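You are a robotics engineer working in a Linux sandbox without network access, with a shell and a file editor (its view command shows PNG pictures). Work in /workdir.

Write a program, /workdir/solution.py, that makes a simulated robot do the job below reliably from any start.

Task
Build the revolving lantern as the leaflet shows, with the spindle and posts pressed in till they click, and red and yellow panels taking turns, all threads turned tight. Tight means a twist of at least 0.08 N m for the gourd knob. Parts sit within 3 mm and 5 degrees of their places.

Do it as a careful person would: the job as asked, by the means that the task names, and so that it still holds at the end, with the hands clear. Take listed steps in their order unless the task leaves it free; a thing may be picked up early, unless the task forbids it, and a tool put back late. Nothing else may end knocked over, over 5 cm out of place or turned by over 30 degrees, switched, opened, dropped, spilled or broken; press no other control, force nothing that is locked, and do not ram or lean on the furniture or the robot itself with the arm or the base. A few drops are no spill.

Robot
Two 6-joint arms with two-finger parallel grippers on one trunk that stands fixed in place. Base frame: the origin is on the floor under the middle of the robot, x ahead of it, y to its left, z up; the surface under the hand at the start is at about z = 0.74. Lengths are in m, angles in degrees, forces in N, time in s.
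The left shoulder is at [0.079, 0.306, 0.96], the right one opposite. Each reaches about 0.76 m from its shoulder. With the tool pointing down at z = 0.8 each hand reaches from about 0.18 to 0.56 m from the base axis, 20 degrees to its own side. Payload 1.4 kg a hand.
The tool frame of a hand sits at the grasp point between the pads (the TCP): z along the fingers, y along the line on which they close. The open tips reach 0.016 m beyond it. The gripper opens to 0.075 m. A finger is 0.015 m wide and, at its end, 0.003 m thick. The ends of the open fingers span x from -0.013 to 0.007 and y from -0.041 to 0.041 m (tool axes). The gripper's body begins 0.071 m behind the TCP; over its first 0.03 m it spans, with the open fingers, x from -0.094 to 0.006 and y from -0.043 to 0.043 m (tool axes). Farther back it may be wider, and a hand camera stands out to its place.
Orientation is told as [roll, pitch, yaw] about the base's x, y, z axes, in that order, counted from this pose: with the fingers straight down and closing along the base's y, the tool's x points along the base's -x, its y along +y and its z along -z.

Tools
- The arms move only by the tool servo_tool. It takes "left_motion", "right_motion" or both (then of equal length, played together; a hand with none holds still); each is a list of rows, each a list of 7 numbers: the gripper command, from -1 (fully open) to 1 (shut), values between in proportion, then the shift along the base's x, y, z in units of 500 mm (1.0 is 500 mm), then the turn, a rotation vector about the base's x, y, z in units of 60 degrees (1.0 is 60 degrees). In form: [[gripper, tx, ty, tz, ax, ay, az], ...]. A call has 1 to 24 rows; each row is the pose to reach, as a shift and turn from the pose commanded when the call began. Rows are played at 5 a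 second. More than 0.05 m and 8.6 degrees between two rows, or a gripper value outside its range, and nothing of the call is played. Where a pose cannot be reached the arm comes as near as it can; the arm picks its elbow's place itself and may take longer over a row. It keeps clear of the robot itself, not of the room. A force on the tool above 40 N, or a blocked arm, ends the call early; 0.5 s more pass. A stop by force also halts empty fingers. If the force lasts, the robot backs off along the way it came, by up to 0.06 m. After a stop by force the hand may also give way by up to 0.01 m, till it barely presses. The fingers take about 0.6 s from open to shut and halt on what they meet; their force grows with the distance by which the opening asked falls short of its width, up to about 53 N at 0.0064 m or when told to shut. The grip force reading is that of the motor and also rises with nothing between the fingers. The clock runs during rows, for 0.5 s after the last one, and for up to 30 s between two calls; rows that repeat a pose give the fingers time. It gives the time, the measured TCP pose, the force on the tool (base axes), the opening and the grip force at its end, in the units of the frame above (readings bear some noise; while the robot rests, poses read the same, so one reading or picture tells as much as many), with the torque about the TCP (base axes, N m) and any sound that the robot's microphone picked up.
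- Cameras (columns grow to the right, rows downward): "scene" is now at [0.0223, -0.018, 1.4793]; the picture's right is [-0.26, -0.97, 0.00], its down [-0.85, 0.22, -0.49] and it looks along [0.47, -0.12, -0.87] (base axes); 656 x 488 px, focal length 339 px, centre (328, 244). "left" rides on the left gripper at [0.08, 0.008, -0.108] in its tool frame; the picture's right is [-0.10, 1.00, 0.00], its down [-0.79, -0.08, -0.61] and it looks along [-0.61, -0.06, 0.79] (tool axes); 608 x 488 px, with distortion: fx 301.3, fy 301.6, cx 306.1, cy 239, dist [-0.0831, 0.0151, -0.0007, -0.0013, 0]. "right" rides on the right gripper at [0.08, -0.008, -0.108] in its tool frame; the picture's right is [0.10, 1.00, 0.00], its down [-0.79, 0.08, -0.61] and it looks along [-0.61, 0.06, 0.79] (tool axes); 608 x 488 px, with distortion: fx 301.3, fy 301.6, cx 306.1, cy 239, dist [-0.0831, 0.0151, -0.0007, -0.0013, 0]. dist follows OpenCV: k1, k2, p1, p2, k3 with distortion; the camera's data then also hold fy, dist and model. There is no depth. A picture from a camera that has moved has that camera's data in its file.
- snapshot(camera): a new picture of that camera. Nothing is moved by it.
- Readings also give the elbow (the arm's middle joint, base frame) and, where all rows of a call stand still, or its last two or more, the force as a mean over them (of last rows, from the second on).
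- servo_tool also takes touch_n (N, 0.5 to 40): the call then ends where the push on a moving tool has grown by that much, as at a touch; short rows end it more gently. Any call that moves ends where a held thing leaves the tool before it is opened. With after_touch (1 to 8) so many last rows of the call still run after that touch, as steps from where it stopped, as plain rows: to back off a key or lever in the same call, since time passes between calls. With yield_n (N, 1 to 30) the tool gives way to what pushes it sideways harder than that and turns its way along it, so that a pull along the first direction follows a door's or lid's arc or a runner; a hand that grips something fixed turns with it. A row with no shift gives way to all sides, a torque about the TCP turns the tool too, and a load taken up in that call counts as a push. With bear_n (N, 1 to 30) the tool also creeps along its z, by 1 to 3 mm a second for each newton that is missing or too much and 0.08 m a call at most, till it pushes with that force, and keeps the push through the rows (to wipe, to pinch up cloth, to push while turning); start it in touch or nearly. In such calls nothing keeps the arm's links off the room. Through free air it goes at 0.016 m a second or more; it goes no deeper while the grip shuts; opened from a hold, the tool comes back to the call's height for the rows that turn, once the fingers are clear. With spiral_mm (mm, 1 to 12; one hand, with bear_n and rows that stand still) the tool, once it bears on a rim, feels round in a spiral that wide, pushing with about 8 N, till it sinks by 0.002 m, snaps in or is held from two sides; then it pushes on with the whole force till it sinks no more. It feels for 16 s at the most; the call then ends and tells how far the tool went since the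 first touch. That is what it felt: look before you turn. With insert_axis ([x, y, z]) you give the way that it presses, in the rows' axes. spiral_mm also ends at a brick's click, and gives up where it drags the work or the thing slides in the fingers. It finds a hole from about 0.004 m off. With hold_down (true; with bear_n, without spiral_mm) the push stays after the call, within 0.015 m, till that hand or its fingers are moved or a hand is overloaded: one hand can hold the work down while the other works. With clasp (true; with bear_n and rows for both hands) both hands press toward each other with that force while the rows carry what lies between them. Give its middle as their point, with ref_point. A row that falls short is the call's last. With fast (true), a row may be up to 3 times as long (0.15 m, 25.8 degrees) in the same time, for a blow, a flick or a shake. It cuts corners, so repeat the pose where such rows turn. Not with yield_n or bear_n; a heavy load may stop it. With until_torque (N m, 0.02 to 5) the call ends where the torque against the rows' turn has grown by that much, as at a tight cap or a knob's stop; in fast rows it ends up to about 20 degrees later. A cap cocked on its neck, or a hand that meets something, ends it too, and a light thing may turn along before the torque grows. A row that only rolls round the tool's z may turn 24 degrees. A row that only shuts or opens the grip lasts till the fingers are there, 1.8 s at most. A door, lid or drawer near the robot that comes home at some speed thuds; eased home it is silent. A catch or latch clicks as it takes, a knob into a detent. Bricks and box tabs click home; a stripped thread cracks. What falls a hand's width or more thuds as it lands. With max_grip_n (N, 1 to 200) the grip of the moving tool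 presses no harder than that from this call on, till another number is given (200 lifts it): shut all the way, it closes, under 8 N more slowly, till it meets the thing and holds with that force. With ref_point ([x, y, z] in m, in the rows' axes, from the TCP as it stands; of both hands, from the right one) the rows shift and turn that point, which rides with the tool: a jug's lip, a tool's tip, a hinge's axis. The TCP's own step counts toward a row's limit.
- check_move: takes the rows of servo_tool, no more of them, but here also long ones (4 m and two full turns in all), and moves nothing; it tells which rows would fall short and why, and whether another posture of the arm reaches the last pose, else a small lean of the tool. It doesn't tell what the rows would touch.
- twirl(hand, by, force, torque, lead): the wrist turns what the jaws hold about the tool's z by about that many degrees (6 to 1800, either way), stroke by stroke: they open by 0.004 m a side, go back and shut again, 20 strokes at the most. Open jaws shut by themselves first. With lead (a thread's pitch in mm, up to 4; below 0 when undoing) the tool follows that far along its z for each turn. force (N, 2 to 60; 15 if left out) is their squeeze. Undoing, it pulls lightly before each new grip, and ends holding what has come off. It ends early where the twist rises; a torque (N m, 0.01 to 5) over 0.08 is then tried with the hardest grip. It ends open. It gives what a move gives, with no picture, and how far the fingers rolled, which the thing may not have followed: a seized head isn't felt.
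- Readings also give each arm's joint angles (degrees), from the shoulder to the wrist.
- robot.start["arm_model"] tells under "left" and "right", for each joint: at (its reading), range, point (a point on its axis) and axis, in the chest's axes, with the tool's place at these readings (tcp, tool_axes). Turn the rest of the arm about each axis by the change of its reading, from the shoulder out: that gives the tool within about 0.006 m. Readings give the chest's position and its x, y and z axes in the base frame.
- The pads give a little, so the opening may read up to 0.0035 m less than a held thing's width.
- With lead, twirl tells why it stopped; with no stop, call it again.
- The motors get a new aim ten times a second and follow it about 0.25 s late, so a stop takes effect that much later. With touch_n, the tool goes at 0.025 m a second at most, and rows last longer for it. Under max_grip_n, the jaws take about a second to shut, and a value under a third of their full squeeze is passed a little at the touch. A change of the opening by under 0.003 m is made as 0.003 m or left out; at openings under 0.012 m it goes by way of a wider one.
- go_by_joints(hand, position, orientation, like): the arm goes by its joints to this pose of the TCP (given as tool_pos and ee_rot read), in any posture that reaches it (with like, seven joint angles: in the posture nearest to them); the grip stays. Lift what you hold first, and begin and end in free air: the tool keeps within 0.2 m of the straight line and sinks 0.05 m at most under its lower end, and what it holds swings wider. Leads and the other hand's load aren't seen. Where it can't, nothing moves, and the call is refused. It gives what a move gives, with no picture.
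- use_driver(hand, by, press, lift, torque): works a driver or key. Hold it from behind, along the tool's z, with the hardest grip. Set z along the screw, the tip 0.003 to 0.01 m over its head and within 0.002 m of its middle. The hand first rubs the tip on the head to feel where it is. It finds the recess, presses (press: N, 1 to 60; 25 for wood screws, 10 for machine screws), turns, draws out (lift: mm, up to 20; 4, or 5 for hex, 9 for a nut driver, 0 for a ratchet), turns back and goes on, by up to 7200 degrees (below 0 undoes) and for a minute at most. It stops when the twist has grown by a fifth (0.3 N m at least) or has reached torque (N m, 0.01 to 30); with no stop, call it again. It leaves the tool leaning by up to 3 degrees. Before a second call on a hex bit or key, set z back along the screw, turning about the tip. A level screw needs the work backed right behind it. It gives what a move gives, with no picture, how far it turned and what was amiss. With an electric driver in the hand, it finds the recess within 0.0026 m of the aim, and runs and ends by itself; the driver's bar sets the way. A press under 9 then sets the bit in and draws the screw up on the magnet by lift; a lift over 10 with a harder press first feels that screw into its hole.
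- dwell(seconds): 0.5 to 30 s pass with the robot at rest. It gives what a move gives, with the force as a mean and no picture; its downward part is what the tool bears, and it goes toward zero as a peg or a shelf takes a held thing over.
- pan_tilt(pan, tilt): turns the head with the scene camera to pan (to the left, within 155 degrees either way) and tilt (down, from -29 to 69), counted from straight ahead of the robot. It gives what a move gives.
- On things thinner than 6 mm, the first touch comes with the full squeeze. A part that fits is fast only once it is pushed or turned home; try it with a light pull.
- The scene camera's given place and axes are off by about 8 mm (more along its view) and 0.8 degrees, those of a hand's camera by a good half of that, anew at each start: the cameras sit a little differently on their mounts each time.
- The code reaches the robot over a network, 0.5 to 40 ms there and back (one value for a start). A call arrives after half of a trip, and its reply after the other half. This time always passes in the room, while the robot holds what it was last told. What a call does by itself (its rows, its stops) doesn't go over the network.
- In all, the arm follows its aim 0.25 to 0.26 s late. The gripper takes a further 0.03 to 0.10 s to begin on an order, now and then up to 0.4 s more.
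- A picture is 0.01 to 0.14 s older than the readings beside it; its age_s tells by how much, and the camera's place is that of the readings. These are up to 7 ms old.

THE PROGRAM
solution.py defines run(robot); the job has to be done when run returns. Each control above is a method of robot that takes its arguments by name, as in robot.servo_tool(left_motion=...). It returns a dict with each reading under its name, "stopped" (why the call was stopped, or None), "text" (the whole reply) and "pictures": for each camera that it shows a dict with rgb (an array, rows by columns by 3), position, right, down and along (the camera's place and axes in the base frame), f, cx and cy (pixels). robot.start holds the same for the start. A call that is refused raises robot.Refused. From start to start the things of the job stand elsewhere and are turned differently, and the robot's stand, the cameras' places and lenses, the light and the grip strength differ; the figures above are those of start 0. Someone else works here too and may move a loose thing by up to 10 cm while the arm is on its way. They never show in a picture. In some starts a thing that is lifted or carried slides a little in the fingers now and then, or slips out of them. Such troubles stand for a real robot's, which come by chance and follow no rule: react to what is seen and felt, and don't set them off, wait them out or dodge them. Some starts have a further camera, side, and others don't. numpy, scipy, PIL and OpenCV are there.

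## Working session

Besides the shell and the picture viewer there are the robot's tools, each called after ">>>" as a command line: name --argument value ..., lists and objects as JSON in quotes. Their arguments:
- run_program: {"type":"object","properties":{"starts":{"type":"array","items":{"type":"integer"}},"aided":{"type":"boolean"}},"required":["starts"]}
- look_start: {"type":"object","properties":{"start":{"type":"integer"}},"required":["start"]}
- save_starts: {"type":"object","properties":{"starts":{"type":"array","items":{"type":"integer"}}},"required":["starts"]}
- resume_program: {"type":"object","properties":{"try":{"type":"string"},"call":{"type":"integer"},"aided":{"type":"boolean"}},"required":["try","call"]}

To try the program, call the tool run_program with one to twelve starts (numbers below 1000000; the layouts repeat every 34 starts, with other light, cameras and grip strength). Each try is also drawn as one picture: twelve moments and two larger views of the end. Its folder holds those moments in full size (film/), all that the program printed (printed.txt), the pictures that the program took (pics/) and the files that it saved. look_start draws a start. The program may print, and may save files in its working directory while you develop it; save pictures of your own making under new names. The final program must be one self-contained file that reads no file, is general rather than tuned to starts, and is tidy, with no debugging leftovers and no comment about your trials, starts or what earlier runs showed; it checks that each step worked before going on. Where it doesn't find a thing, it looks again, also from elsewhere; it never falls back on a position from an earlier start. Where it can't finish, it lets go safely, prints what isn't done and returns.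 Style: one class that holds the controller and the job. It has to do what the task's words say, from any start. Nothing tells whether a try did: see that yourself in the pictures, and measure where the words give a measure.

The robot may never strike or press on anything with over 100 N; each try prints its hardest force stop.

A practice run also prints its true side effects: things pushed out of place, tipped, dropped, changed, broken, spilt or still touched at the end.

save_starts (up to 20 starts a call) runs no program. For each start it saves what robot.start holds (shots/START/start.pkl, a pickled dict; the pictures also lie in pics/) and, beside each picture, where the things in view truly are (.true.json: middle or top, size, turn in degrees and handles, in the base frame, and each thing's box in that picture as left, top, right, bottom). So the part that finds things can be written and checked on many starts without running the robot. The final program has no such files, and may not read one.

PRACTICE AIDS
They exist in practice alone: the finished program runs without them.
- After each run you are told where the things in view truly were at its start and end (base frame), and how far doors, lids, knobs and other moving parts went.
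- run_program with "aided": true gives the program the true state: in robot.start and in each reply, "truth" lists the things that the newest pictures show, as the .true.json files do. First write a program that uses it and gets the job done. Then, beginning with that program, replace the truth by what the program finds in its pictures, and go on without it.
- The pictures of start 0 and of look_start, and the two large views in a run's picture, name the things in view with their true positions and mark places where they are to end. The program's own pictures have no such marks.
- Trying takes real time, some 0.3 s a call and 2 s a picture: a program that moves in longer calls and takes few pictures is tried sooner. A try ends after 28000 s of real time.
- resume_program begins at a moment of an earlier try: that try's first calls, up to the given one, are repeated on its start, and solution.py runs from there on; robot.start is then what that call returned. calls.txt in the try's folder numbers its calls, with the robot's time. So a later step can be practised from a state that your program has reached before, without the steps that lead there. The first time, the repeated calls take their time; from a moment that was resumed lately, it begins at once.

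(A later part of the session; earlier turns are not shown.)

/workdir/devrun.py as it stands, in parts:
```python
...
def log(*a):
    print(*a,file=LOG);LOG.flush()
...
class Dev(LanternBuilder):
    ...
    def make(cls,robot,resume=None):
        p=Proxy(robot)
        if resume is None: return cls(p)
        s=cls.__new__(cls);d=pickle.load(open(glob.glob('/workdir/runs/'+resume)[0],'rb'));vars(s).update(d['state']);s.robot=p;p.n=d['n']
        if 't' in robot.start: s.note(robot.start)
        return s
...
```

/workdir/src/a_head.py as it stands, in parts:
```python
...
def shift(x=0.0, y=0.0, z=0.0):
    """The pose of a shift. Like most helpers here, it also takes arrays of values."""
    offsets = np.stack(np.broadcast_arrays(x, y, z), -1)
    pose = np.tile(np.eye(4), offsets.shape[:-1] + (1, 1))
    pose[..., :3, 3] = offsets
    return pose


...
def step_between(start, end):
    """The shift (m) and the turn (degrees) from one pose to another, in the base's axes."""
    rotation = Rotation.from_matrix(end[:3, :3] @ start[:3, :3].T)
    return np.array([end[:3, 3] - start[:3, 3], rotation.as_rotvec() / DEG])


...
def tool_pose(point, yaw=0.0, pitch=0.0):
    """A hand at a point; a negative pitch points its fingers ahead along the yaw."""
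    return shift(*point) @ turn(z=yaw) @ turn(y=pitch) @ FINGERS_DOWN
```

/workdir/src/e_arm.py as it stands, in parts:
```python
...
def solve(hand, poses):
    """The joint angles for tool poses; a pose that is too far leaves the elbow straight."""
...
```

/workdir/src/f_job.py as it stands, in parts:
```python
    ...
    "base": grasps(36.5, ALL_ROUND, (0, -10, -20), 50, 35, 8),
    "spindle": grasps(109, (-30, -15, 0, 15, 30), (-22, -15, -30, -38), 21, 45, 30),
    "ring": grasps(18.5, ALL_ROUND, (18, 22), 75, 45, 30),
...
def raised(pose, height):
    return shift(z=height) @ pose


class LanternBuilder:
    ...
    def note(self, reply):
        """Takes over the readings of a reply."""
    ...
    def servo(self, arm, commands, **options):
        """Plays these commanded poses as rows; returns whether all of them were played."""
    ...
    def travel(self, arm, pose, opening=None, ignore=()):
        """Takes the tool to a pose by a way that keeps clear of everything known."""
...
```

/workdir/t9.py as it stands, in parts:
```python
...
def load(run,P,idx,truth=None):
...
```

```bash
cd /workdir && cut -c1-330 runs/009_start5/log.txt | grep -v "^left_\|^right_\|^chest" | sed 's/np.float64//g'
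```

```text
  #1 t2.0  l 7rows g75 d[-83.2  97.4  -1.5] r[ 3.  -9.7 44.8] -> [199.1 530.8 998.4] F[-1.2, -1.9, -2.4] M[0.05, -0.02, 0.01] w75.2  
  #2 t4.0  r 7rows g75 d[-35.7 -39.2   4. ] r[ -3.1  -9.9 -44.6] -> [ 200.  -530.7  998.7] F[0.0, -0.6, 0.4] M[-0.05, 0.03, 0.03] w75.2  
=== MARK survey call 3 t 4.0
2.034104556034762 left [ -3.28  -0.88 107.63 -20.64 156.79   4.01]
  #4 t9.3  r 12rows g75 d[ 35.  399.5 -53.7] r[ -3.5 -35.9  76.8] -> [ 233.5 -128.7  947.1] F[1.0, -1.0, 0.0] M[0.03, 0.0, 0.02] w75.2  
LOOK #5 right 0.42s tool[-13.44  15.89   7.22  -0.06  -2.32   0.08]  base:0.89/531(0.7) crown:0.85/509(0.4) rotor:0.87/53(0.6) post rack:0.95/77(0.6) panel rack:0.92/78(0.5) spindle:0.80/44 post 1:0.87/102 panel 1:0.18/100 post 2:0.91/96 panel 2:0.10/140 post 3:0.95/81 post 4:0.91/68 post 5:0.88/88 post 6:0.89/100
  #6 t12.9  l 13rows g75 d[ 165.2 -416.1  -79.2] r[  1.1  -8.3 -74.7] -> [364.  110.9 921. ] F[-0.4, 0.6, 0.5] M[-0.01, -0.02, 0.01] w75.2  
LOOK #7 left 0.48s tool[10.2  25.15  3.13  0.03  3.59  0.3 ]  base:0.89/636(1.3) rotor:0.91/130(0.5) post rack:0.99/249(0.2) panel rack:0.79/29(0.0) ring:0.77/57(0.4) spindle:0.75/73 post 1:0.63/84 panel 1:0.36/77 post 2:0.72/128 panel 2:0.52/91 post 3:0.71/178 panel 3:0.74/98 post 4:0.79/114 panel 4:0.46/94 post 5:0.76/54 panel
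  #8 t15.3  l 7rows g21 d[ 98.3 -14.1 -14.4] r[-3.8 -7.1 45.9] -> [462.6  99.1 907.4] F[-0.5, 1.3, 0.0] M[-0.01, -0.01, -0.02] w20.8  
LOOK #9 left 0.45s tool[ 0.22 -3.22 -2.48  0.38  0.17 -0.01]  base:0.78/99(0.5) post rack:0.94/233(0.1) spindle:0.72/96 post 1:0.73/139 post 2:0.86/187 post 3:0.81/154 post 4:0.73/159 post 5:0.79/73 post 6:0.62/32
  #10 t16.4  l 1rows g21 d[ -0.5   3.7 -10.9] r[ 0.1 -0.5  0.2] -> [461.9 102.4 895. ] F[1.1, -0.3, 0.5] M[0.02, 0.02, -0.01] w20.8  
  #11 t17.3  l 2rows g21 d[  1.   -0.2 -36.3] r[-0.2 -0.1 -0. ] -> [463.3 103.2 861.6] F[0.4, -0.5, 0.9] M[0.05, 0.04, 0.03] w20.8  
LOOK #12 left 0.28s tool[-0.68 -0.55 -0.08  0.04  0.   -0.04]  base:0.58/191(0.3) post rack:0.91/227(0.5) spindle:0.69/119 post 1:0.87/122 post 2:0.82/237 post 3:0.80/187 post 4:0.80/139 post 5:0.88/65 post 6:0.78/18
  #13 t18.3  l 1rows g21 d[-1.  -0.2 -2.6] r[0.2 0.5 0. ] -> [462.5 103.3 859.4] F[0.6, 0.7, 0.7] M[0.04, -0.01, 0.02] w20.8  
  #14 t19.2  l 1rows g0 d[0. 0. 0.] r[0. 0. 0.] -> [462.1 103.  859. ] F[-1.3, 0.3, 0.7] M[-0.02, -0.02, 0.03] w3.6  
  #15 t20.4  l 3rows g0 d[-0.9 -0.  30. ] r[0.  0.  0.1] -> [460.6 104.7 882. ] F[0.0, -0.2, -0.4] M[0.02, 0.03, -0.02] w3.6  
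=== MARK spindle taken call 15 t 20.4
  #16 t23.1  l 11rows g0 d[-110.  -159.5   25.3] r[  2.5  -1.3 -60.6] -> [351.3 -55.5 914.4] F[0.7, -1.8, 0.7] M[0.02, 0.02, 0.01] w3.6  
LOOK #18 left 0.52s tool[ 6.61  1.6   1.74 -0.32  0.55  0.26] grip[-4.22  0.09  3.1  -0.01  2.49 -0.03] base:0.88/1036(0.9) crown:0.86/509(1.1) rotor:0.85/191(0.8) post rack:0.93/92(0.8) panel rack:0.83/120(0.4) ring:0.80/60(0.4) knob:0.98/52(0.3) spindle:0.71/162 post 1:0.87/103 panel 1:0.21/124 post 2:0.93/95 panel 2:0.22/233 
  #19 t24.4  l 1rows g0 d[ -0.6  -2.  -12.9] r[-2.3 -1.5  0.4] -> [349.9 -56.  896. ] F[0.7, -2.9, -0.9] M[0.05, 0.03, -0.01] w3.6  
  #20 t25.1  l 1rows g0 d[ 0.4 -1.   2.1] r[-0.7 -0.2  0.1] -> [350.6 -57.2 897.6] F[-2.6, 2.2, -2.1] M[-0.03, -0.05, -0.03] w3.6  
  #21 t25.8  l 1rows g0 d[-0.1 -0.1  0.9] r[-0.1 -0.2 -0.1] -> [350.3 -57.8 899.5] F[-0.5, 0.7, -1.2] M[-0.05, -0.02, -0.02] w3.6  
  #22 t26.5  l 1rows g0 d[ 0.1  0.4 -0.7] r[ 0.3  0.3 -0.1] -> [350.7 -58.4 901.1] F[1.4, -2.5, -0.2] M[-0.02, -0.02, -0.01] w3.6  
LOOK #24 left 0.42s tool[-0.1   0.55  0.16 -0.06 -0.07 -0.1 ] grip[-2.49  0.01 -0.2  -0.05  1.52 -0.01] base:0.87/1063(0.1) crown:0.86/509(0.3) rotor:0.90/193(0.3) post rack:0.90/90(0.3) panel rack:0.84/122(0.2) ring:0.80/60(0.4) knob:0.98/52(0.3) spindle:0.76/152 post 1:0.90/102 panel 1:0.19/122 post 2:0.96/94 panel 2:0.24/234 
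  #25 t27.7  l 1rows g0 d[-2.3  2.  -4.8] r[-0.8 -0.7  0.1] -> [348.9 -54.8 893.3] F[-2.8, 1.7, -1.5] M[0.04, 0.01, -0.01] w3.6  
  #26 t28.4  l 1rows g0 d[-0.5 -1.1  2. ] r[-0.4 -0.5 -0. ] -> [348.3 -56.6 895.4] F[-0.6, -0.1, -1.5] M[-0.03, -0.02, -0.05] w3.6  
=== MARK spindle hover call 26 t 28.4
  #27 t29.1  l 1rows g0 d[ 0.   0.2 -5.7] r[-0.1 -0.1  0. ] -> [349.2 -57.9 892.3] F[2.7, -3.3, -0.6] M[0.03, 0.04, -0.02] w3.6  
rel [ 2.95  0.06 13.66  0.01 -0.53 -0.08]
  #28 t29.8  l 1rows g0 d[ 0.  -0.1 -5.1] r[0. 0. 0.] -> [348.8 -57.4 889.5] F[0.2, 0.9, 1.7] M[0.06, 0.09, -0.01] w3.6  
rel [ 2.25 -0.01 10.89  0.01 -0.53 -0.08]
  #29 t30.6  l 1rows g0 d[ 0.  -0.1 -6.1] r[0. 0. 0.] -> [348.9 -56.5 883.1] F[-0.4, 0.1, 1.1] M[0.03, 0.0, -0.02] w3.6  
rel [ 1.33  0.72  4.57  0.1  -0.51 -0.04]
  #30 t31.3  l 1rows g0 d[-6.9  8.5 -8.3] r[ 2.4  1.9 -0. ] -> [348.5 -56.2 880.8] F[2.3, -1.0, 0.3] M[-0.05, -0.03, -0.03] w3.6  
rel [ 0.06  0.39  2.32 -0.01 -0.12  0.17]
DATA [(51.48890850216965), (27.013886699712547), (97.32768140192347), (27.87950373110501), (92.92936635461724), (6.928515878337066)] [(51.3977175459903), (26.550175955673854), (97.05828361354808), (26.202264278514043), (
  #31 t32.0  l 1rows g0 d[ -7.3   8.9 -14.4] r[ 2.4  1.9 -0. ] -> [347.  -55.6 877.3] F[0.8, 1.1, 1.3] M[-0.13, -0.09, -0.01] w3.6  
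rel [-2.07 -0.65 -1.13 -0.04  0.29  0.03]
DATA [(51.486823215135104), (28.088540717974443), (98.33391161652018), (28.847304640737512), (92.8722918440439), (6.917617495624485)] [(51.50451372628425), (26.815254843568244), (97.36630356427656), (26.034597231933827), np.float6
  #32 t32.7  l 1rows g0 d[ -7.6   9.3 -14.8] r[ 2.4  1.9 -0. ] -> [346.9 -54.5 876.4] F[1.5, -1.9, 8.3] M[0.0, -0.01, -0.03] w3.6  
rel [-2.64 -0.39 -2.01 -0.15  0.04  0.23]
DATA [(51.48475821218328), (29.25661154247936), (99.48567376702472), (29.570646440910856), (92.81530251686497), (6.9062517043129725)] [(51.38384915725745), (26.541126163716168), (98.07061949579825), (25.38936684035001), 
  #33 t33.5  l 1rows g0 d[ -7.8   9.5 -11.5] r[ 2.4  1.9 -0. ] -> [345.3 -54.8 875.1] F[-0.7, 3.0, 9.8] M[-0.1, -0.01, -0.01] w3.6  
rel [-3.76 -2.07 -3.29 -0.24  0.33  0.04]
DATA [(51.48267993377022), (30.234152633484875), (100.2966902965486), (30.82745210177474), (92.75839379459802), (6.894404109839552)] [(51.545621530351845), (26.694933628772866), (98.0522404287231), (25.550369118258338), 
  #34 t34.3  l 1rows g0 d[ -8.    9.9 -11.2] r[ 2.3  1.9 -0. ] -> [344.9 -54.  874.5] F[-0.3, -0.7, 15.0] M[-0.01, -0.05, -0.01] w3.6  
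rel [-4.64 -2.16 -3.88 -0.31  0.31  0.2 ]
DATA [(51.48060952415945), (31.243028863030986), (101.15498924615375), (32.003005075982045), (92.70161169871682), (6.8821025591237674)] [(51.501364556671334), (26.557599816318977), (98.40692500115345), (25.327311175613186), np.flo
  #35 t35.0  l 1rows g0 d[-8.2 10.  -9.8] r[ 2.3  1.9 -0. ] -> [344.1 -53.4 872.6] F[0.0, 1.1, 16.2] M[0.01, 0.07, -0.03] w3.6  {'heard': 'snap'}
rel [-6.15 -2.74 -5.73 -0.41  0.59  0.1 ]
DATA [(51.478533684125324), (32.19924723538312), (101.9234896981219), (33.322068452093355), (92.64496906121606), (6.869349153984906)] [(51.508664344726874), (26.719879161041117), (98.52434732455313), (25.341728015857903), np.float
  #36 t35.7  l 1rows g0 d[ -8.4  10.4 -10.3] r[ 2.3  1.9 -0. ] -> [343.1 -53.4 871.5] F[0.5, -0.1, 18.9] M[-0.09, -0.03, -0.04] w3.6  
rel [-7.18 -3.92 -6.8  -0.58  0.86  0.07]
DATA [(51.47648270957667), (33.25705187104374), (102.84805041403725), (34.37627867244981), (92.58851607309373), (6.8561859257877344)] [(51.56065596576607), (26.882634075285424), (98.44957368688749), (25.54141334181895), 
  #37 t36.4  l 1rows g0 d[-8.5 10.5 -8.7] r[ 2.3  1.9 -0. ] -> [342.3 -51.9 869.5] F[0.6, -1.6, 22.5] M[-0.03, 0.05, -0.03] w3.6  
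rel [-9.49 -4.03 -8.73 -0.67  1.14  0.18]
DATA [(51.4744260132014), (34.25415080376272), (103.67121837512028), (35.594306057625296), (92.53224764784926), (6.842601436437817)] [(51.51072698170552), (26.91686151231112), (98.7870342803862), (25.46956973313123), (92
  #38 t37.1  l 1rows g0 d[-8.8 10.8 -8.8] r[ 2.3  1.9 -0. ] -> [341.2 -51.  864.5] F[-0.8, -0.1, 24.6] M[-0.15, -0.13, -0.03] w3.6  
rel [-12.26  -4.79 -13.59  -0.8    1.84  -0.06]
DATA [(51.472394075565454), (35.324305455359415), (104.59657486247819), (36.629663020315476), (92.4762100611122), (6.82864270914614)] [(51.523028799729076), (27.545066536254787), (98.83194373984561), (25.492860595273076), np.float
  #39 t37.9  l 1rows g0 d[ -9.2  11.4 -10.7] r[ 2.3  1.9 -0. ] -> [339.6 -51.5 863.2] F[-1.7, 2.5, 29.3] M[-0.14, -0.04, -0.11] w3.6  
rel [-12.24  -6.39 -14.92  -0.82   1.62  -0.11]
DATA [(51.470433340309555), (36.64553730154506), (105.85313849028908), (37.057505136261796), (92.42046001577376), (6.814380616375751)] [(51.713215148641304), (27.387179128494246), (99.45963209973391), (24.819321068319734), np.floa
ight_tool_pos: [0.2335, -0.1288, 0.947]
left joints allow a turn about the tool's z of: [130.0, -110.0]
head pan, tilt: [-10.2, 66.9]
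LOOK #41 left 0.39s tool[ 1.95  2.3  -1.44 -0.3   0.04 -0.47] grip[ 0.37 -0.   -0.55 -0.    0.62 -0.01] base:0.44/1189(1.3) crown:0.85/509(1.9) rotor:0.28/194(2.3) post rack:0.69/107(2.7) panel rack:0.74/108(4.2) ring:0.05/62(0.0) knob:0.00/57(0.0) spindle:0.24/114 post 1:0.94/64 panel 1:0.20/106 post 2:0.97/92 panel 2:0.17/206 
rel [-17.94  -4.36 -14.04  -0.93   2.27   0.78]
  #42 t40.4  l 8rows g0 d[ 72.1 -94.1  93.3] r[-22.5 -17.8   0.2] -> [346.5 -55.7 876.3] F[-2.3, 4.0, 1.4] M[0.05, 0.01, -0.02] w3.6  
rel [-5.47  1.05 -1.45 -0.13 -0.31  1.21]
  #43 t42.1  l 1rows g32 d[0. 0. 0.] r[0. 0. 0.] -> [347.3 -55.3 877.2] F[0.2, -0.6, 0.1] M[-0.02, 0.01, -0.02] w31.6  
  #44 t43.5  l 3rows g32 d[ 6.7  0.  94.9] r[-1.8 -2.2  0.7] -> [347.8 -52.5 959. ] F[3.1, -3.9, 0.8] M[0.09, 0.02, 0.03] w31.6  
LOOK #46 left 0.37s tool[ 0.3  -2.61 -0.07  0.23  0.05  0.46]  base:0.87/943(1.1) crown:0.84/515(0.8) rotor:0.89/188(2.4) post rack:0.92/79(1.3) panel rack:0.62/137(5.5) ring:0.74/57(1.2) knob:0.94/48(1.2) spindle:0.27/173 post 1:0.93/97 panel 1:0.17/183 post 2:0.96/93 panel 2:0.33/237 post 3:0.95/79 panel 3:0.48/101 post 4:0.91
rel [-5.43  0.76 -1.45  0.97 -0.41  1.21]
=== MARK spindle call 46 t 43.5
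```

```bash
cd /workdir && python show.py 009 "[12,18,24,46]" "s=3,at='spindle',cols=4,m=30" && python -c "
from PIL import Image;print(Image.open('/workdir/v/m.png').size)"
```

```text
(1044, 1566)
```

View /workdir/v/m.png

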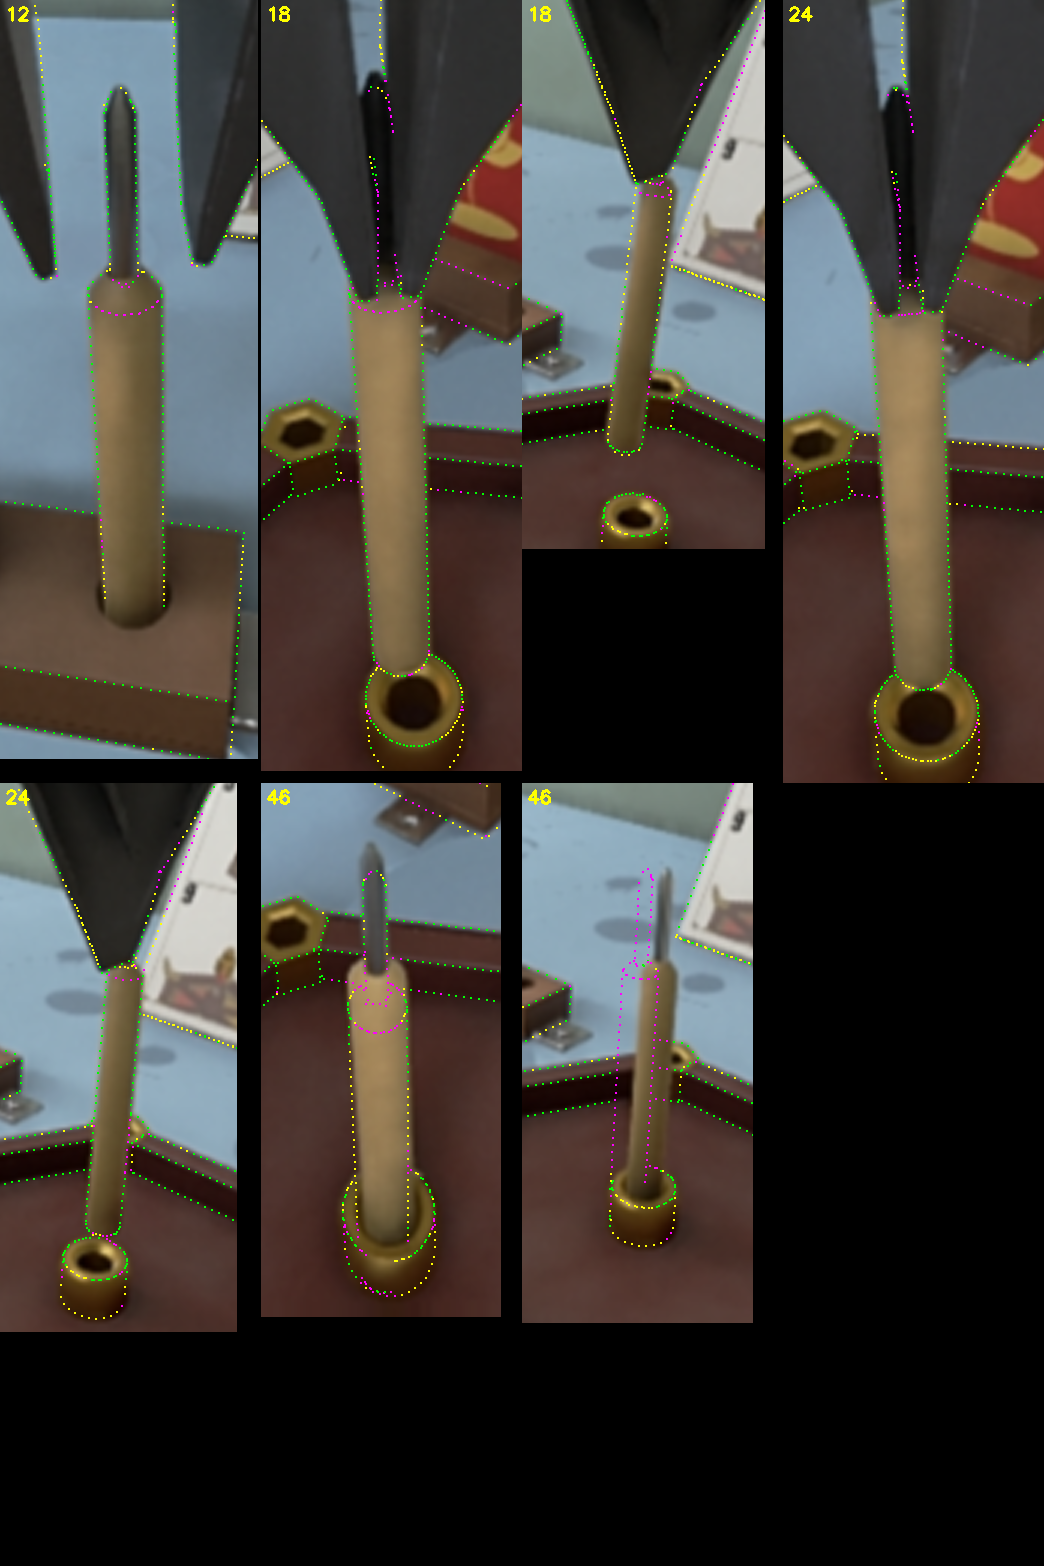

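```bash
cd /workdir && sed -i 's/"spindle": grasps(109,/"spindle": grasps(113,/' src/f_job.py && cat > solution.py <<'E'
exec(open('/workdir/devrun.py').read())
@guarded
def run(robot):
    b=Dev.make(robot);a=b.arms['right']
    P=tool_pose((.33,-.08,1.03),40,-25)
    b.travel(a,P,.01)
    a.sag[:]=0
    def rep(tag):
        log('R',tag,'dx',(step_between(a.command,a.read)[0]*1000).round(1),'dq',(a.joints-solve(a.name,a.command)).round(2),'F',a.force)
    b.servo(a,[P]);rep('start')
    for k in range(5): b.servo(a,[P]);rep('zero')
    for k in range(2): b.note(b.robot.dwell(seconds=1));rep('dwell')
    for k in range(2): b.servo(a,[P]*5);rep('zero5')
    for k in range(8):
        P=raised(P,-.002);b.servo(a,[P]);rep('down2')
    for k in range(3):
        b.servo(a,[raised(P,-.001*i) for i in range(1,9)]);P=a.command;rep('slow')
    for k in range(2): b.servo(a,[P]);rep('zero')
    for ax in (0,1):
        for s in (1,-1):
            for k in range(5):
                P=shift(*(np.eye(3)[ax]*s*.001))@P;b.servo(a,[P]);rep('ax%d %d'%(ax,s))
    for k in range(4):
        P=shift(*np.random.uniform(-.01,.01,3))@P
        b.servo(a,[P]);rep('jump')
        d=np.ones(3)*.004
        b.servo(a,[shift(*(d*s))@P for s in (1,-.8,.6,-.4,.2,0)]);rep('dither')
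E
```

```text
(no output)
```

>>> run_program --starts '[5]'

```text
start 5: the program ran to its end; ended at 51 s after 52 calls; force stops 0; side effects: none; picture: runs/010_start5/film.png
truly, at the start (base frame, m): lantern base middle [0.36, -0.05, 0.756], turned -90.0 degrees; candle ring middle [0.35, -0.508, 0.756], turned 12.0 degrees; paper rotor middle [0.349, -0.254, 0.778], turned 176.0 degrees; red lantern panel middle [0.46, -0.222, 0.81], turned 0.0 degrees; yellow lantern panel middle [0.46, -0.306, 0.81], turned 0.0 degrees; red lantern panel middle [0.46, -0.26, 0.81], turned 0.0 degrees; yellow lantern panel middle [0.46, -0.348, 0.81], turned 0.0 degrees; red lantern panel middle [0.46, -0.386, 0.81], turned 0.0 degrees; yellow lantern panel middle [0.46, -0.428, 0.81], turned 0.0 degrees; lantern crown middle [0.275, 0.251, 0.762], turned -101.0 degrees; lantern spindle middle [0.465, 0.11, 0.806], turned -90.0 degrees; grooved post middle [0.465, 0.35, 0.824], turned -90.0 degrees; grooved post middle [0.465, 0.31, 0.824], turned -90.0 degrees; grooved post middle [0.465, 0.27, 0.824], turned -90.0 degrees; grooved post middle [0.465, 0.23, 0.824], turned -90.0 degrees; grooved post middle [0.465, 0.19, 0.824], turned -90.0 degrees
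truly, at the end (base frame, m): lantern base middle [0.36, -0.05, 0.756], turned -90.0 degrees; candle ring middle [0.35, -0.508, 0.756], turned 12.0 degrees; paper rotor middle [0.349, -0.254, 0.778], turned 176.0 degrees; red lantern panel middle [0.46, -0.222, 0.81], turned 0.0 degrees; yellow lantern panel middle [0.46, -0.306, 0.81], turned 0.0 degrees; red lantern panel middle [0.46, -0.26, 0.81], turned 0.0 degrees; yellow lantern panel middle [0.46, -0.348, 0.81], turned 0.0 degrees; red lantern panel middle [0.46, -0.386, 0.81], turned 0.0 degrees; yellow lantern panel middle [0.46, -0.428, 0.81], turned 0.0 degrees; lantern crown middle [0.275, 0.251, 0.762], turned -101.0 degrees; lantern spindle middle [0.465, 0.11, 0.806], turned -90.0 degrees; grooved post middle [0.465, 0.35, 0.824], turned -90.0 degrees; grooved post middle [0.465, 0.31, 0.824], turned -90.0 degrees; grooved post middle [0.465, 0.27, 0.824], turned -90.0 degrees; grooved post middle [0.465, 0.23, 0.824], turned -90.0 degrees; grooved post middle [0.465, 0.19, 0.824], turned -90.0 degrees
```

```bash
cd /workdir && grep -v "^  #" runs/010_start5/log.txt
```

```text
R start dx [-1.9  0.  -1.4] dq [ 0.16 -0.28  0.6  -0.22 -0.08  0.05] F [-0.9  0.5 -0.2]
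R zero dx [-1.9  0.  -1.4] dq [ 0.16 -0.28  0.6  -0.22 -0.08  0.05] F [-0.8 -0.7 -0.5]
R zero dx [-1.9  0.  -1.4] dq [ 0.16 -0.28  0.6  -0.22 -0.08  0.05] F [-1.7  0.2 -0.1]
R zero dx [-1.9  0.  -1.4] dq [ 0.16 -0.28  0.6  -0.22 -0.08  0.05] F [-0.2  0.3 -0.8]
R zero dx [-1.9  0.  -1.3] dq [ 0.16 -0.28  0.57 -0.19 -0.08  0.05] F [-0.7 -0.7 -0.8]
R zero dx [-1.9  0.  -1.3] dq [ 0.16 -0.28  0.57 -0.19 -0.08  0.05] F [ 0.1 -0.2 -0.1]
R dwell dx [-1.9  0.  -1.3] dq [ 0.16 -0.28  0.57 -0.19 -0.08  0.05] F [-0.4 -0.6 -1.4]
R dwell dx [-1.8  0.1 -1.3] dq [ 0.16 -0.25  0.54 -0.19 -0.07  0.05] F [-0.5  0.2 -1.5]
R zero5 dx [-1.8  0.1 -1.3] dq [ 0.16 -0.25  0.54 -0.19 -0.07  0.05] F [-0.4 -0.1 -0.9]
R zero5 dx [-1.8  0.1 -1.2] dq [ 0.16 -0.24  0.51 -0.17 -0.07  0.05] F [ 0.2 -1.3 -1.1]
R down2 dx [-2.   1.2  0.6] dq [ 0.32 -0.15  0.02  0.13 -0.05  0.11] F [2.6 2.6 3.3]
R down2 dx [-1.3  0.6  0.4] dq [ 0.17 -0.03 -0.09  0.22 -0.07  0.06] F [1.2 0.5 0.8]
R down2 dx [-1.2  0.7  0.3] dq [ 0.17 -0.1   0.03  0.06 -0.07  0.07] F [0.9 0.4 0.6]
R down2 dx [-1.4  0.  -1.3] dq [ 0.1   0.01  0.22  0.08 -0.1  -0.  ] F [1.3 0.8 0.9]
R down2 dx [-0.8 -0.2 -0.6] dq [ 0.01  0.01  0.08  0.11 -0.09  0.01] F [-0.4  1.7 -1.1]
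R down2 dx [-1.1  0.9 -0.2] dq [ 0.18  0.12 -0.13  0.21 -0.1  -0.02] F [2.4 1.9 1.5]
R down2 dx [-0.7  1.   0.1] dq [ 0.16  0.21 -0.3   0.29 -0.07  0.05] F [1.7 1.6 1.9]
R down2 dx [-0.1  0.  -0.7] dq [-0.05  0.25 -0.18  0.23 -0.16 -0.14] F [0.6 0.1 0.6]
R slow dx [-0.1  0.4 -0.4] dq [ 0.01  0.22 -0.19  0.17 -0.14 -0.09] F [ 0.9 -0.7  0.8]
R slow dx [0.8 0.  0. ] dq [-0.1   0.23 -0.27  0.14 -0.08 -0.18] F [0.2 0.1 1.2]
R slow dx [ 0.4 -0.3 -0.2] dq [-0.09  0.21 -0.22  0.22 -0.08 -0.18] F [ 0.7  1.  -0.3]
R zero dx [ 0.3 -0.3 -0.1] dq [-0.08  0.19 -0.23  0.24 -0.07 -0.17] F [ 0.2 -0.1  0.1]
R zero dx [ 0.3 -0.3 -0.1] dq [-0.08  0.19 -0.23  0.24 -0.07 -0.17] F [-0.6 -0.4  1.1]
R ax0 1 dx [-0.7 -0.3 -0.2] dq [ 0.03  0.02 -0.02  0.2  -0.03 -0.07] F [ 0.4  1.9 -0.3]
R ax0 1 dx [-1.3 -0.7 -0.2] dq [ 0.04 -0.14  0.14  0.2  -0.02 -0.05] F [ 0.7  1.  -0.3]
R ax0 1 dx [-2.1 -0.7 -0.2] dq [ 0.13 -0.18  0.17  0.32  0.02  0.03] F [0.1 0.1 0.4]
R ax0 1 dx [-1.8 -1.6 -0.9] dq [-0.02 -0.17  0.28  0.28  0.   -0.02] F [-1.1 -0.3 -0.8]
R ax0 1 dx [-1.3 -0.7  0. ] dq [ 0.05 -0.14  0.1   0.24  0.03  0.04] F [-1.6 -0.4 -0.4]
R ax0 -1 dx [-0.4 -0.6  0.1] dq [-0.04  0.03 -0.1   0.27 -0.01 -0.04] F [-0.9  0.7  0.3]
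R ax0 -1 dx [ 0.5 -0.7  0. ] dq [-0.15  0.17 -0.23  0.26 -0.06 -0.14] F [0.5 0.8 0.5]
R ax0 -1 dx [ 0.2 -0.2 -0.3] dq [-0.07  0.28 -0.3   0.33 -0.11 -0.24] F [-0.2 -0.8  0.2]
R ax0 -1 dx [ 0.5 -0.3 -0.4] dq [-0.06  0.22 -0.19  0.17 -0.01 -0.24] F [4.  2.2 2.1]
R ax0 -1 dx [ 1.4 -0.6 -0.4] dq [-0.25  0.42 -0.43  0.31 -0.14 -0.32] F [1.6 0.4 0.1]
R ax1 1 dx [ 0.8 -0.6 -1. ] dq [-0.23  0.23 -0.07  0.04 -0.24 -0.3 ] F [0.8 0.7 1.8]
R ax1 1 dx [ 0.6 -1.3 -0.9] dq [-0.31  0.1   0.05  0.05 -0.27 -0.37] F [-0.5 -0.1 -0.9]
R ax1 1 dx [ 0.2 -0.9 -0.4] dq [-0.21  0.09 -0.05  0.17 -0.23 -0.28] F [-0.7  0.2  1.3]
R ax1 1 dx [-0.5 -1.  -0.4] dq [-0.19 -0.13  0.21  0.03 -0.32 -0.27] F [-0.3 -1.6 -0.8]
R ax1 1 dx [-0.5 -2.  -0.4] dq [-0.33 -0.27  0.35  0.02 -0.38 -0.39] F [-1.6 -0.8 -0.6]
R ax1 -1 dx [-0.7 -0.8 -0.3] dq [-0.14 -0.14  0.19  0.05 -0.3  -0.22] F [ 0.1  0.  -0.3]
R ax1 -1 dx [-0.3 -0.6 -0.2] dq [-0.15 -0.04  0.07  0.08 -0.26 -0.14] F [0.7 0.  0. ]
R ax1 -1 dx [-0.3  0.5 -0.3] dq [-0.    0.11 -0.07  0.07 -0.2  -0.  ] F [ 0.9  0.3 -0.4]
R ax1 -1 dx [ 0.1  1.  -0.3] dq [ 0.02  0.25 -0.22  0.07 -0.19  0.02] F [0.5 0.5 0.4]
R ax1 -1 dx [ 0.7  0.7 -0.3] dq [-0.03  0.3  -0.28  0.08 -0.11 -0.03] F [ 0.3  0.1 -0.4]
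R jump dx [-1.5 -1.5 -0.7] dq [-0.1  -0.28  0.41  0.08 -0.14 -0.09] F [-1.1 -0.9 -1. ]
R dither dx [ 0.3 -0.3  0.2] dq [-0.09  0.01 -0.06  0.05 -0.08 -0.17] F [1.3 1.5 0.4]
R jump dx [-0.3 -0.8  0.1] dq [-0.09 -0.25  0.28 -0.13 -0.08 -0.17] F [-1.8 -1.1 -1.4]
R dither dx [ 0.4 -0.9  0.9] dq [-0.18 -0.05 -0.14  0.19 -0.12 -0.26] F [ 0.3 -0.1  0.6]
R jump dx [-0.2 -0.7 -2.3] dq [-0.07  0.31  0.08  0.12 -0.06 -0.16] F [-0.1  0.4 -1. ]
R dither dx [ 0.1 -0.1  0.4] dq [-0.03  0.1  -0.22  0.22 -0.05 -0.11] F [ 0.3 -0.8 -0.5]
R jump dx [ 0.5 -1.3 -0.5] dq [-0.34  0.18 -0.14  0.27 -0.34 -0.31] F [1.3 1.4 1.7]
R dither dx [-0.  -1.  -0.2] dq [-0.24 -0.05  0.08  0.07 -0.3  -0.22] F [ 1.1 -0.5  0.3]
```

```bash
cd /workdir && cat > t20.py <<'E'
import json,glob,numpy as np
for S in range(34):
    T={}
    for s in (S,)+tuple(x for x in range(1001,1021) if x%34==S):
        for f in glob.glob('shots/%d/pics/*.true.json'%s):
            d=json.load(open(f));d=d if isinstance(d,list) else d.get('things',d)
            for t in d: T.setdefault(t['name'],set()).add(tuple(np.round(t['middle'][:2],2)))
    g=lambda n:'(%.2f %5.2f)'%sorted(T[n])[0] if n in T else '     -      '
    P=[p for n in T if 'panel' in n for p in T[n]];Q=[p for n in T if 'post' in n or 'spindle' in n for p in T[n]]
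    print('%2d'%S,'B',g('lantern base'),'C',g('lantern crown'),'Ro',g('paper rotor'),'Ri',g('candle ring'),'K',g([n for n in list(T)+['knob'] if 'knob' in n][0]),'pan %.2f %.2f'%(P[0][0],max(p[1] for p in P)),'post %.2f %.2f'%(Q[0][0],min(p[1] for p in Q)))
E
python t20.py
```

```text
Traceback (most recent call last):
  File "/workdir/t20.py", line 7, in <module>
    for t in d: T.setdefault(t['name'],set()).add(tuple(np.round(t['middle'][:2],2)))
                                                                 ~^^^^^^^^^^
KeyError: 'middle'
```

```bash
cd /workdir && python - <<'E'
import json
d=json.load(open('shots/5/pics/000_scene.true.json'));d=d if isinstance(d,list) else d.get('things',d)
seen=set()
for t in d:
    if t['name'] not in seen: print(t);seen.add(t['name'])
E
sed -i "s/t\['middle'\]\[:2\]/t.get('middle',t.get('top'))[:2]/" t20.py; python t20.py
```

```text
{'name': 'lantern base', 'centre': [0.36, -0.05, 0.756], 'size': [0.232, 0.201, 0.033], 'yaw': -90.0, 'tilt': 0, 'foot_top_z': [0.74, 0.773], 'box': [268, 194, 355, 270]}
{'name': 'candle ring', 'centre': [0.35, -0.508, 0.756], 'size': [0.056, 0.056, 0.032], 'yaw': 12.0, 'tilt': 0, 'foot_top_z': [0.74, 0.772], 'box': [465, 196, 488, 216]}
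{'name': 'paper rotor', 'centre': [0.349, -0.254, 0.778], 'size': [0.104, 0.104, 0.077], 'yaw': 176.0, 'tilt': 0, 'foot_top_z': [0.74, 0.817], 'box': [368, 196, 411, 240]}
{'name': 'red lantern panel', 'centre': [0.46, -0.222, 0.81], 'size': [0.078, 0.003, 0.124], 'yaw': 0.0, 'tilt': 2, 'foot_top_z': [0.748, 0.872], 'box': [362, 148, 377, 200]}
{'name': 'yellow lantern panel', 'centre': [0.46, -0.306, 0.81], 'size': [0.078, 0.003, 0.124], 'yaw': 0.0, 'tilt': 2, 'foot_top_z': [0.748, 0.872], 'box': [391, 144, 411, 195]}
{'name': 'lantern crown', 'centre': [0.275, 0.251, 0.762], 'size': [0.24, 0.211, 0.044], 'yaw': -101.0, 'tilt': 0, 'foot_top_z': [0.74, 0.784], 'box': [146, 240, 245, 322]}
{'name': 'lantern spindle', 'centre': [0.465, 0.11, 0.806], 'size': [0.012, 0.012, 0.125], 'yaw': -90.0, 'tilt': 0, 'foot_top_z': [0.744, 0.869], 'box': [236, 181, 250, 207]}
{'name': 'grooved post', 'centre': [0.465, 0.35, 0.824], 'size': [0.018, 0.021, 0.156], 'yaw': -90.0, 'tilt': 0, 'foot_top_z': [0.746, 0.902], 'box': [124, 189, 161, 222]}Traceback (most recent call last):
  File "/workdir/t20.py", line 7, in <module>
    for t in d: T.setdefault(t['name'],set()).add(tuple(np.round(t.get('middle',t.get('top'))[:2],2)))
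                                                                 ~~~~~~~~~~~~~~~~~~~~~~~~~~~~^^^^
TypeError: 'NoneType' object is not subscriptable
```

```bash
cd /workdir && sed -i "s/t.get('middle',t.get('top'))\[:2\]/t['centre'][:2]/" t20.py; python t20.py
```

```text
 0 B (0.41 -0.15) C (0.36  0.18) Ro (0.29 -0.39) Ri (0.42 -0.64) K      -       pan 0.51 -0.32 post 0.52 0.01
 1 B (0.36 -0.05) C (0.29  0.27) Ro (0.32 -0.38) Ri (0.40 -0.52) K      -       pan 0.46 -0.22 post 0.46 0.11
 2 B (0.36 -0.05) C (0.27  0.23) Ro (0.23 -0.25) Ri (0.24 -0.40) K      -       pan 0.46 -0.22 post 0.46 0.11
 3 B (0.30 -0.06) C (0.25  0.26) Ro (0.34 -0.29) Ri (0.40 -0.49) K      -       pan 0.46 -0.22 post 0.46 0.11
 4 B (0.43 -0.12) C (0.29  0.23) Ro (0.33 -0.44) Ri (0.41 -0.57) K      -       pan 0.46 -0.27 post 0.46 0.06
 5 B (0.36 -0.05) C (0.28  0.25) Ro (0.35 -0.25) Ri (0.35 -0.51) K      -       pan 0.46 -0.22 post 0.46 0.11
 6 B (0.39 -0.08) C (0.28  0.18) Ro (0.33 -0.29) Ri (0.33 -0.44) K      -       pan 0.46 -0.27 post 0.46 0.06
 7 B (0.36 -0.05) C (0.26  0.25) Ro (0.25 -0.25) Ri (0.41 -0.53) K      -       pan 0.46 -0.22 post 0.46 0.11
 8 B (0.36 -0.05) C (0.26  0.24) Ro (0.32 -0.27) Ri (0.26 -0.49) K      -       pan 0.46 -0.22 post 0.46 0.11
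 9 B (0.43 -0.09) C (0.33  0.18) Ro (0.25 -0.27) Ri (0.32 -0.42) K      -       pan 0.51 -0.27 post 0.52 0.06
10 B (0.45 -0.00) C (0.35  0.28) Ro (0.34 -0.32) Ri (0.29 -0.44) K      -       pan 0.51 -0.17 post 0.52 0.16
11 B (0.36 -0.05) C (0.28  0.25) Ro (0.28 -0.25) Ri (0.46 -0.54) K      -       pan 0.46 -0.22 post 0.46 0.11
12 B (0.40 -0.16) C (0.26  0.14) Ro (0.45 -0.67) Ri (0.30 -0.63) K      -       pan 0.46 -0.32 post 0.46 0.01
13 B (0.36 -0.05) C (0.26  0.23) Ro (0.30 -0.24) Ri (0.39 -0.50) K      -       pan 0.46 -0.22 post 0.46 0.11
14 B (0.41 -0.05) C (0.31  0.21) Ro (0.31 -0.26) Ri (0.59 -0.15) K      -       pan 0.51 -0.22 post 0.52 0.11
15 B (0.37 -0.11) C (0.29  0.19) Ro (0.27 -0.33) Ri (0.40 -0.58) K      -       pan 0.46 -0.27 post 0.46 0.06
16 B (0.41 -0.04) C (0.33  0.27) Ro (0.31 -0.31) Ri (0.26 -0.49) K      -       pan 0.51 -0.22 post 0.52 0.11
17 B (0.41 -0.05) C (0.33  0.24) Ro (0.32 -0.24) Ri (0.60 -0.09) K      -       pan 0.51 -0.22 post 0.52 0.11
18 B (0.37  0.02) C (0.37  0.32) Ro (0.33 -0.23) Ri (0.36 -0.52) K      -       pan 0.51 -0.17 post 0.52 0.16
19 B (0.36 -0.15) C (0.32  0.15) Ro (0.24 -0.34) Ri (0.33 -0.48) K      -       pan 0.46 -0.32 post 0.46 0.01
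20 B (0.38 -0.04) C (0.31  0.28) Ro (0.26 -0.25) Ri (0.36 -0.45) K      -       pan 0.46 -0.22 post 0.46 0.11
21 B (0.35  0.01) C (0.36  0.33) Ro (0.32 -0.36) Ri (0.63 -0.41) K      -       pan 0.51 -0.17 post 0.52 0.16
22 B (0.41 -0.05) C (0.36  0.26) Ro (0.36 -0.25) Ri (0.39 -0.43) K      -       pan 0.51 -0.22 post 0.52 0.11
23 B (0.36 -0.05) C (0.28  0.24) Ro (0.28 -0.27) Ri (0.56 -0.42) K      -       pan 0.46 -0.22 post 0.46 0.11
24 B (0.36 -0.04) C (0.34  0.27) Ro (0.36 -0.27) Ri (0.68 -0.39) K      -       pan 0.51 -0.22 post 0.52 0.11
25 B (0.38 -0.01) C (0.35  0.32) Ro (0.35 -0.23) Ri (0.31 -0.36) K      -       pan 0.51 -0.17 post 0.52 0.16
26 B (0.40 -0.01) C (0.34  0.31) Ro (0.28 -0.27) Ri (0.60 -0.47) K      -       pan 0.51 -0.17 post 0.52 0.16
27 B (0.36 -0.05) C (0.31  0.23) Ro (0.27 -0.27) Ri (0.33 -0.50) K      -       pan 0.46 -0.22 post 0.46 0.11
28 B (0.38 -0.03) C (0.27  0.25) Ro (0.28 -0.24) Ri (0.31 -0.44) K      -       pan 0.46 -0.22 post 0.46 0.11
29 B (0.41 -0.06) C (0.30  0.26) Ro (0.30 -0.26) Ri (0.36 -0.39) K      -       pan 0.46 -0.22 post 0.46 0.11
30 B (0.40  0.06) C (0.30  0.33) Ro (0.33 -0.24) Ri (0.60 -0.22) K      -       pan 0.51 -0.12 post 0.52 0.21
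31 B (0.43 -0.00) C (0.35  0.31) Ro (0.34 -0.27) Ri (0.43 -0.46) K      -       pan 0.51 -0.17 post 0.52 0.16
32 B (0.29 -0.09) C (0.28  0.22) Ro (0.31 -0.44) Ri (0.44 -0.56) K      -       pan 0.46 -0.27 post 0.46 0.06
33 B (0.38  0.01) C (0.34  0.32) Ro (0.33 -0.24) Ri (0.38 -0.40) K      -       pan 0.51 -0.17 post 0.52 0.16
```

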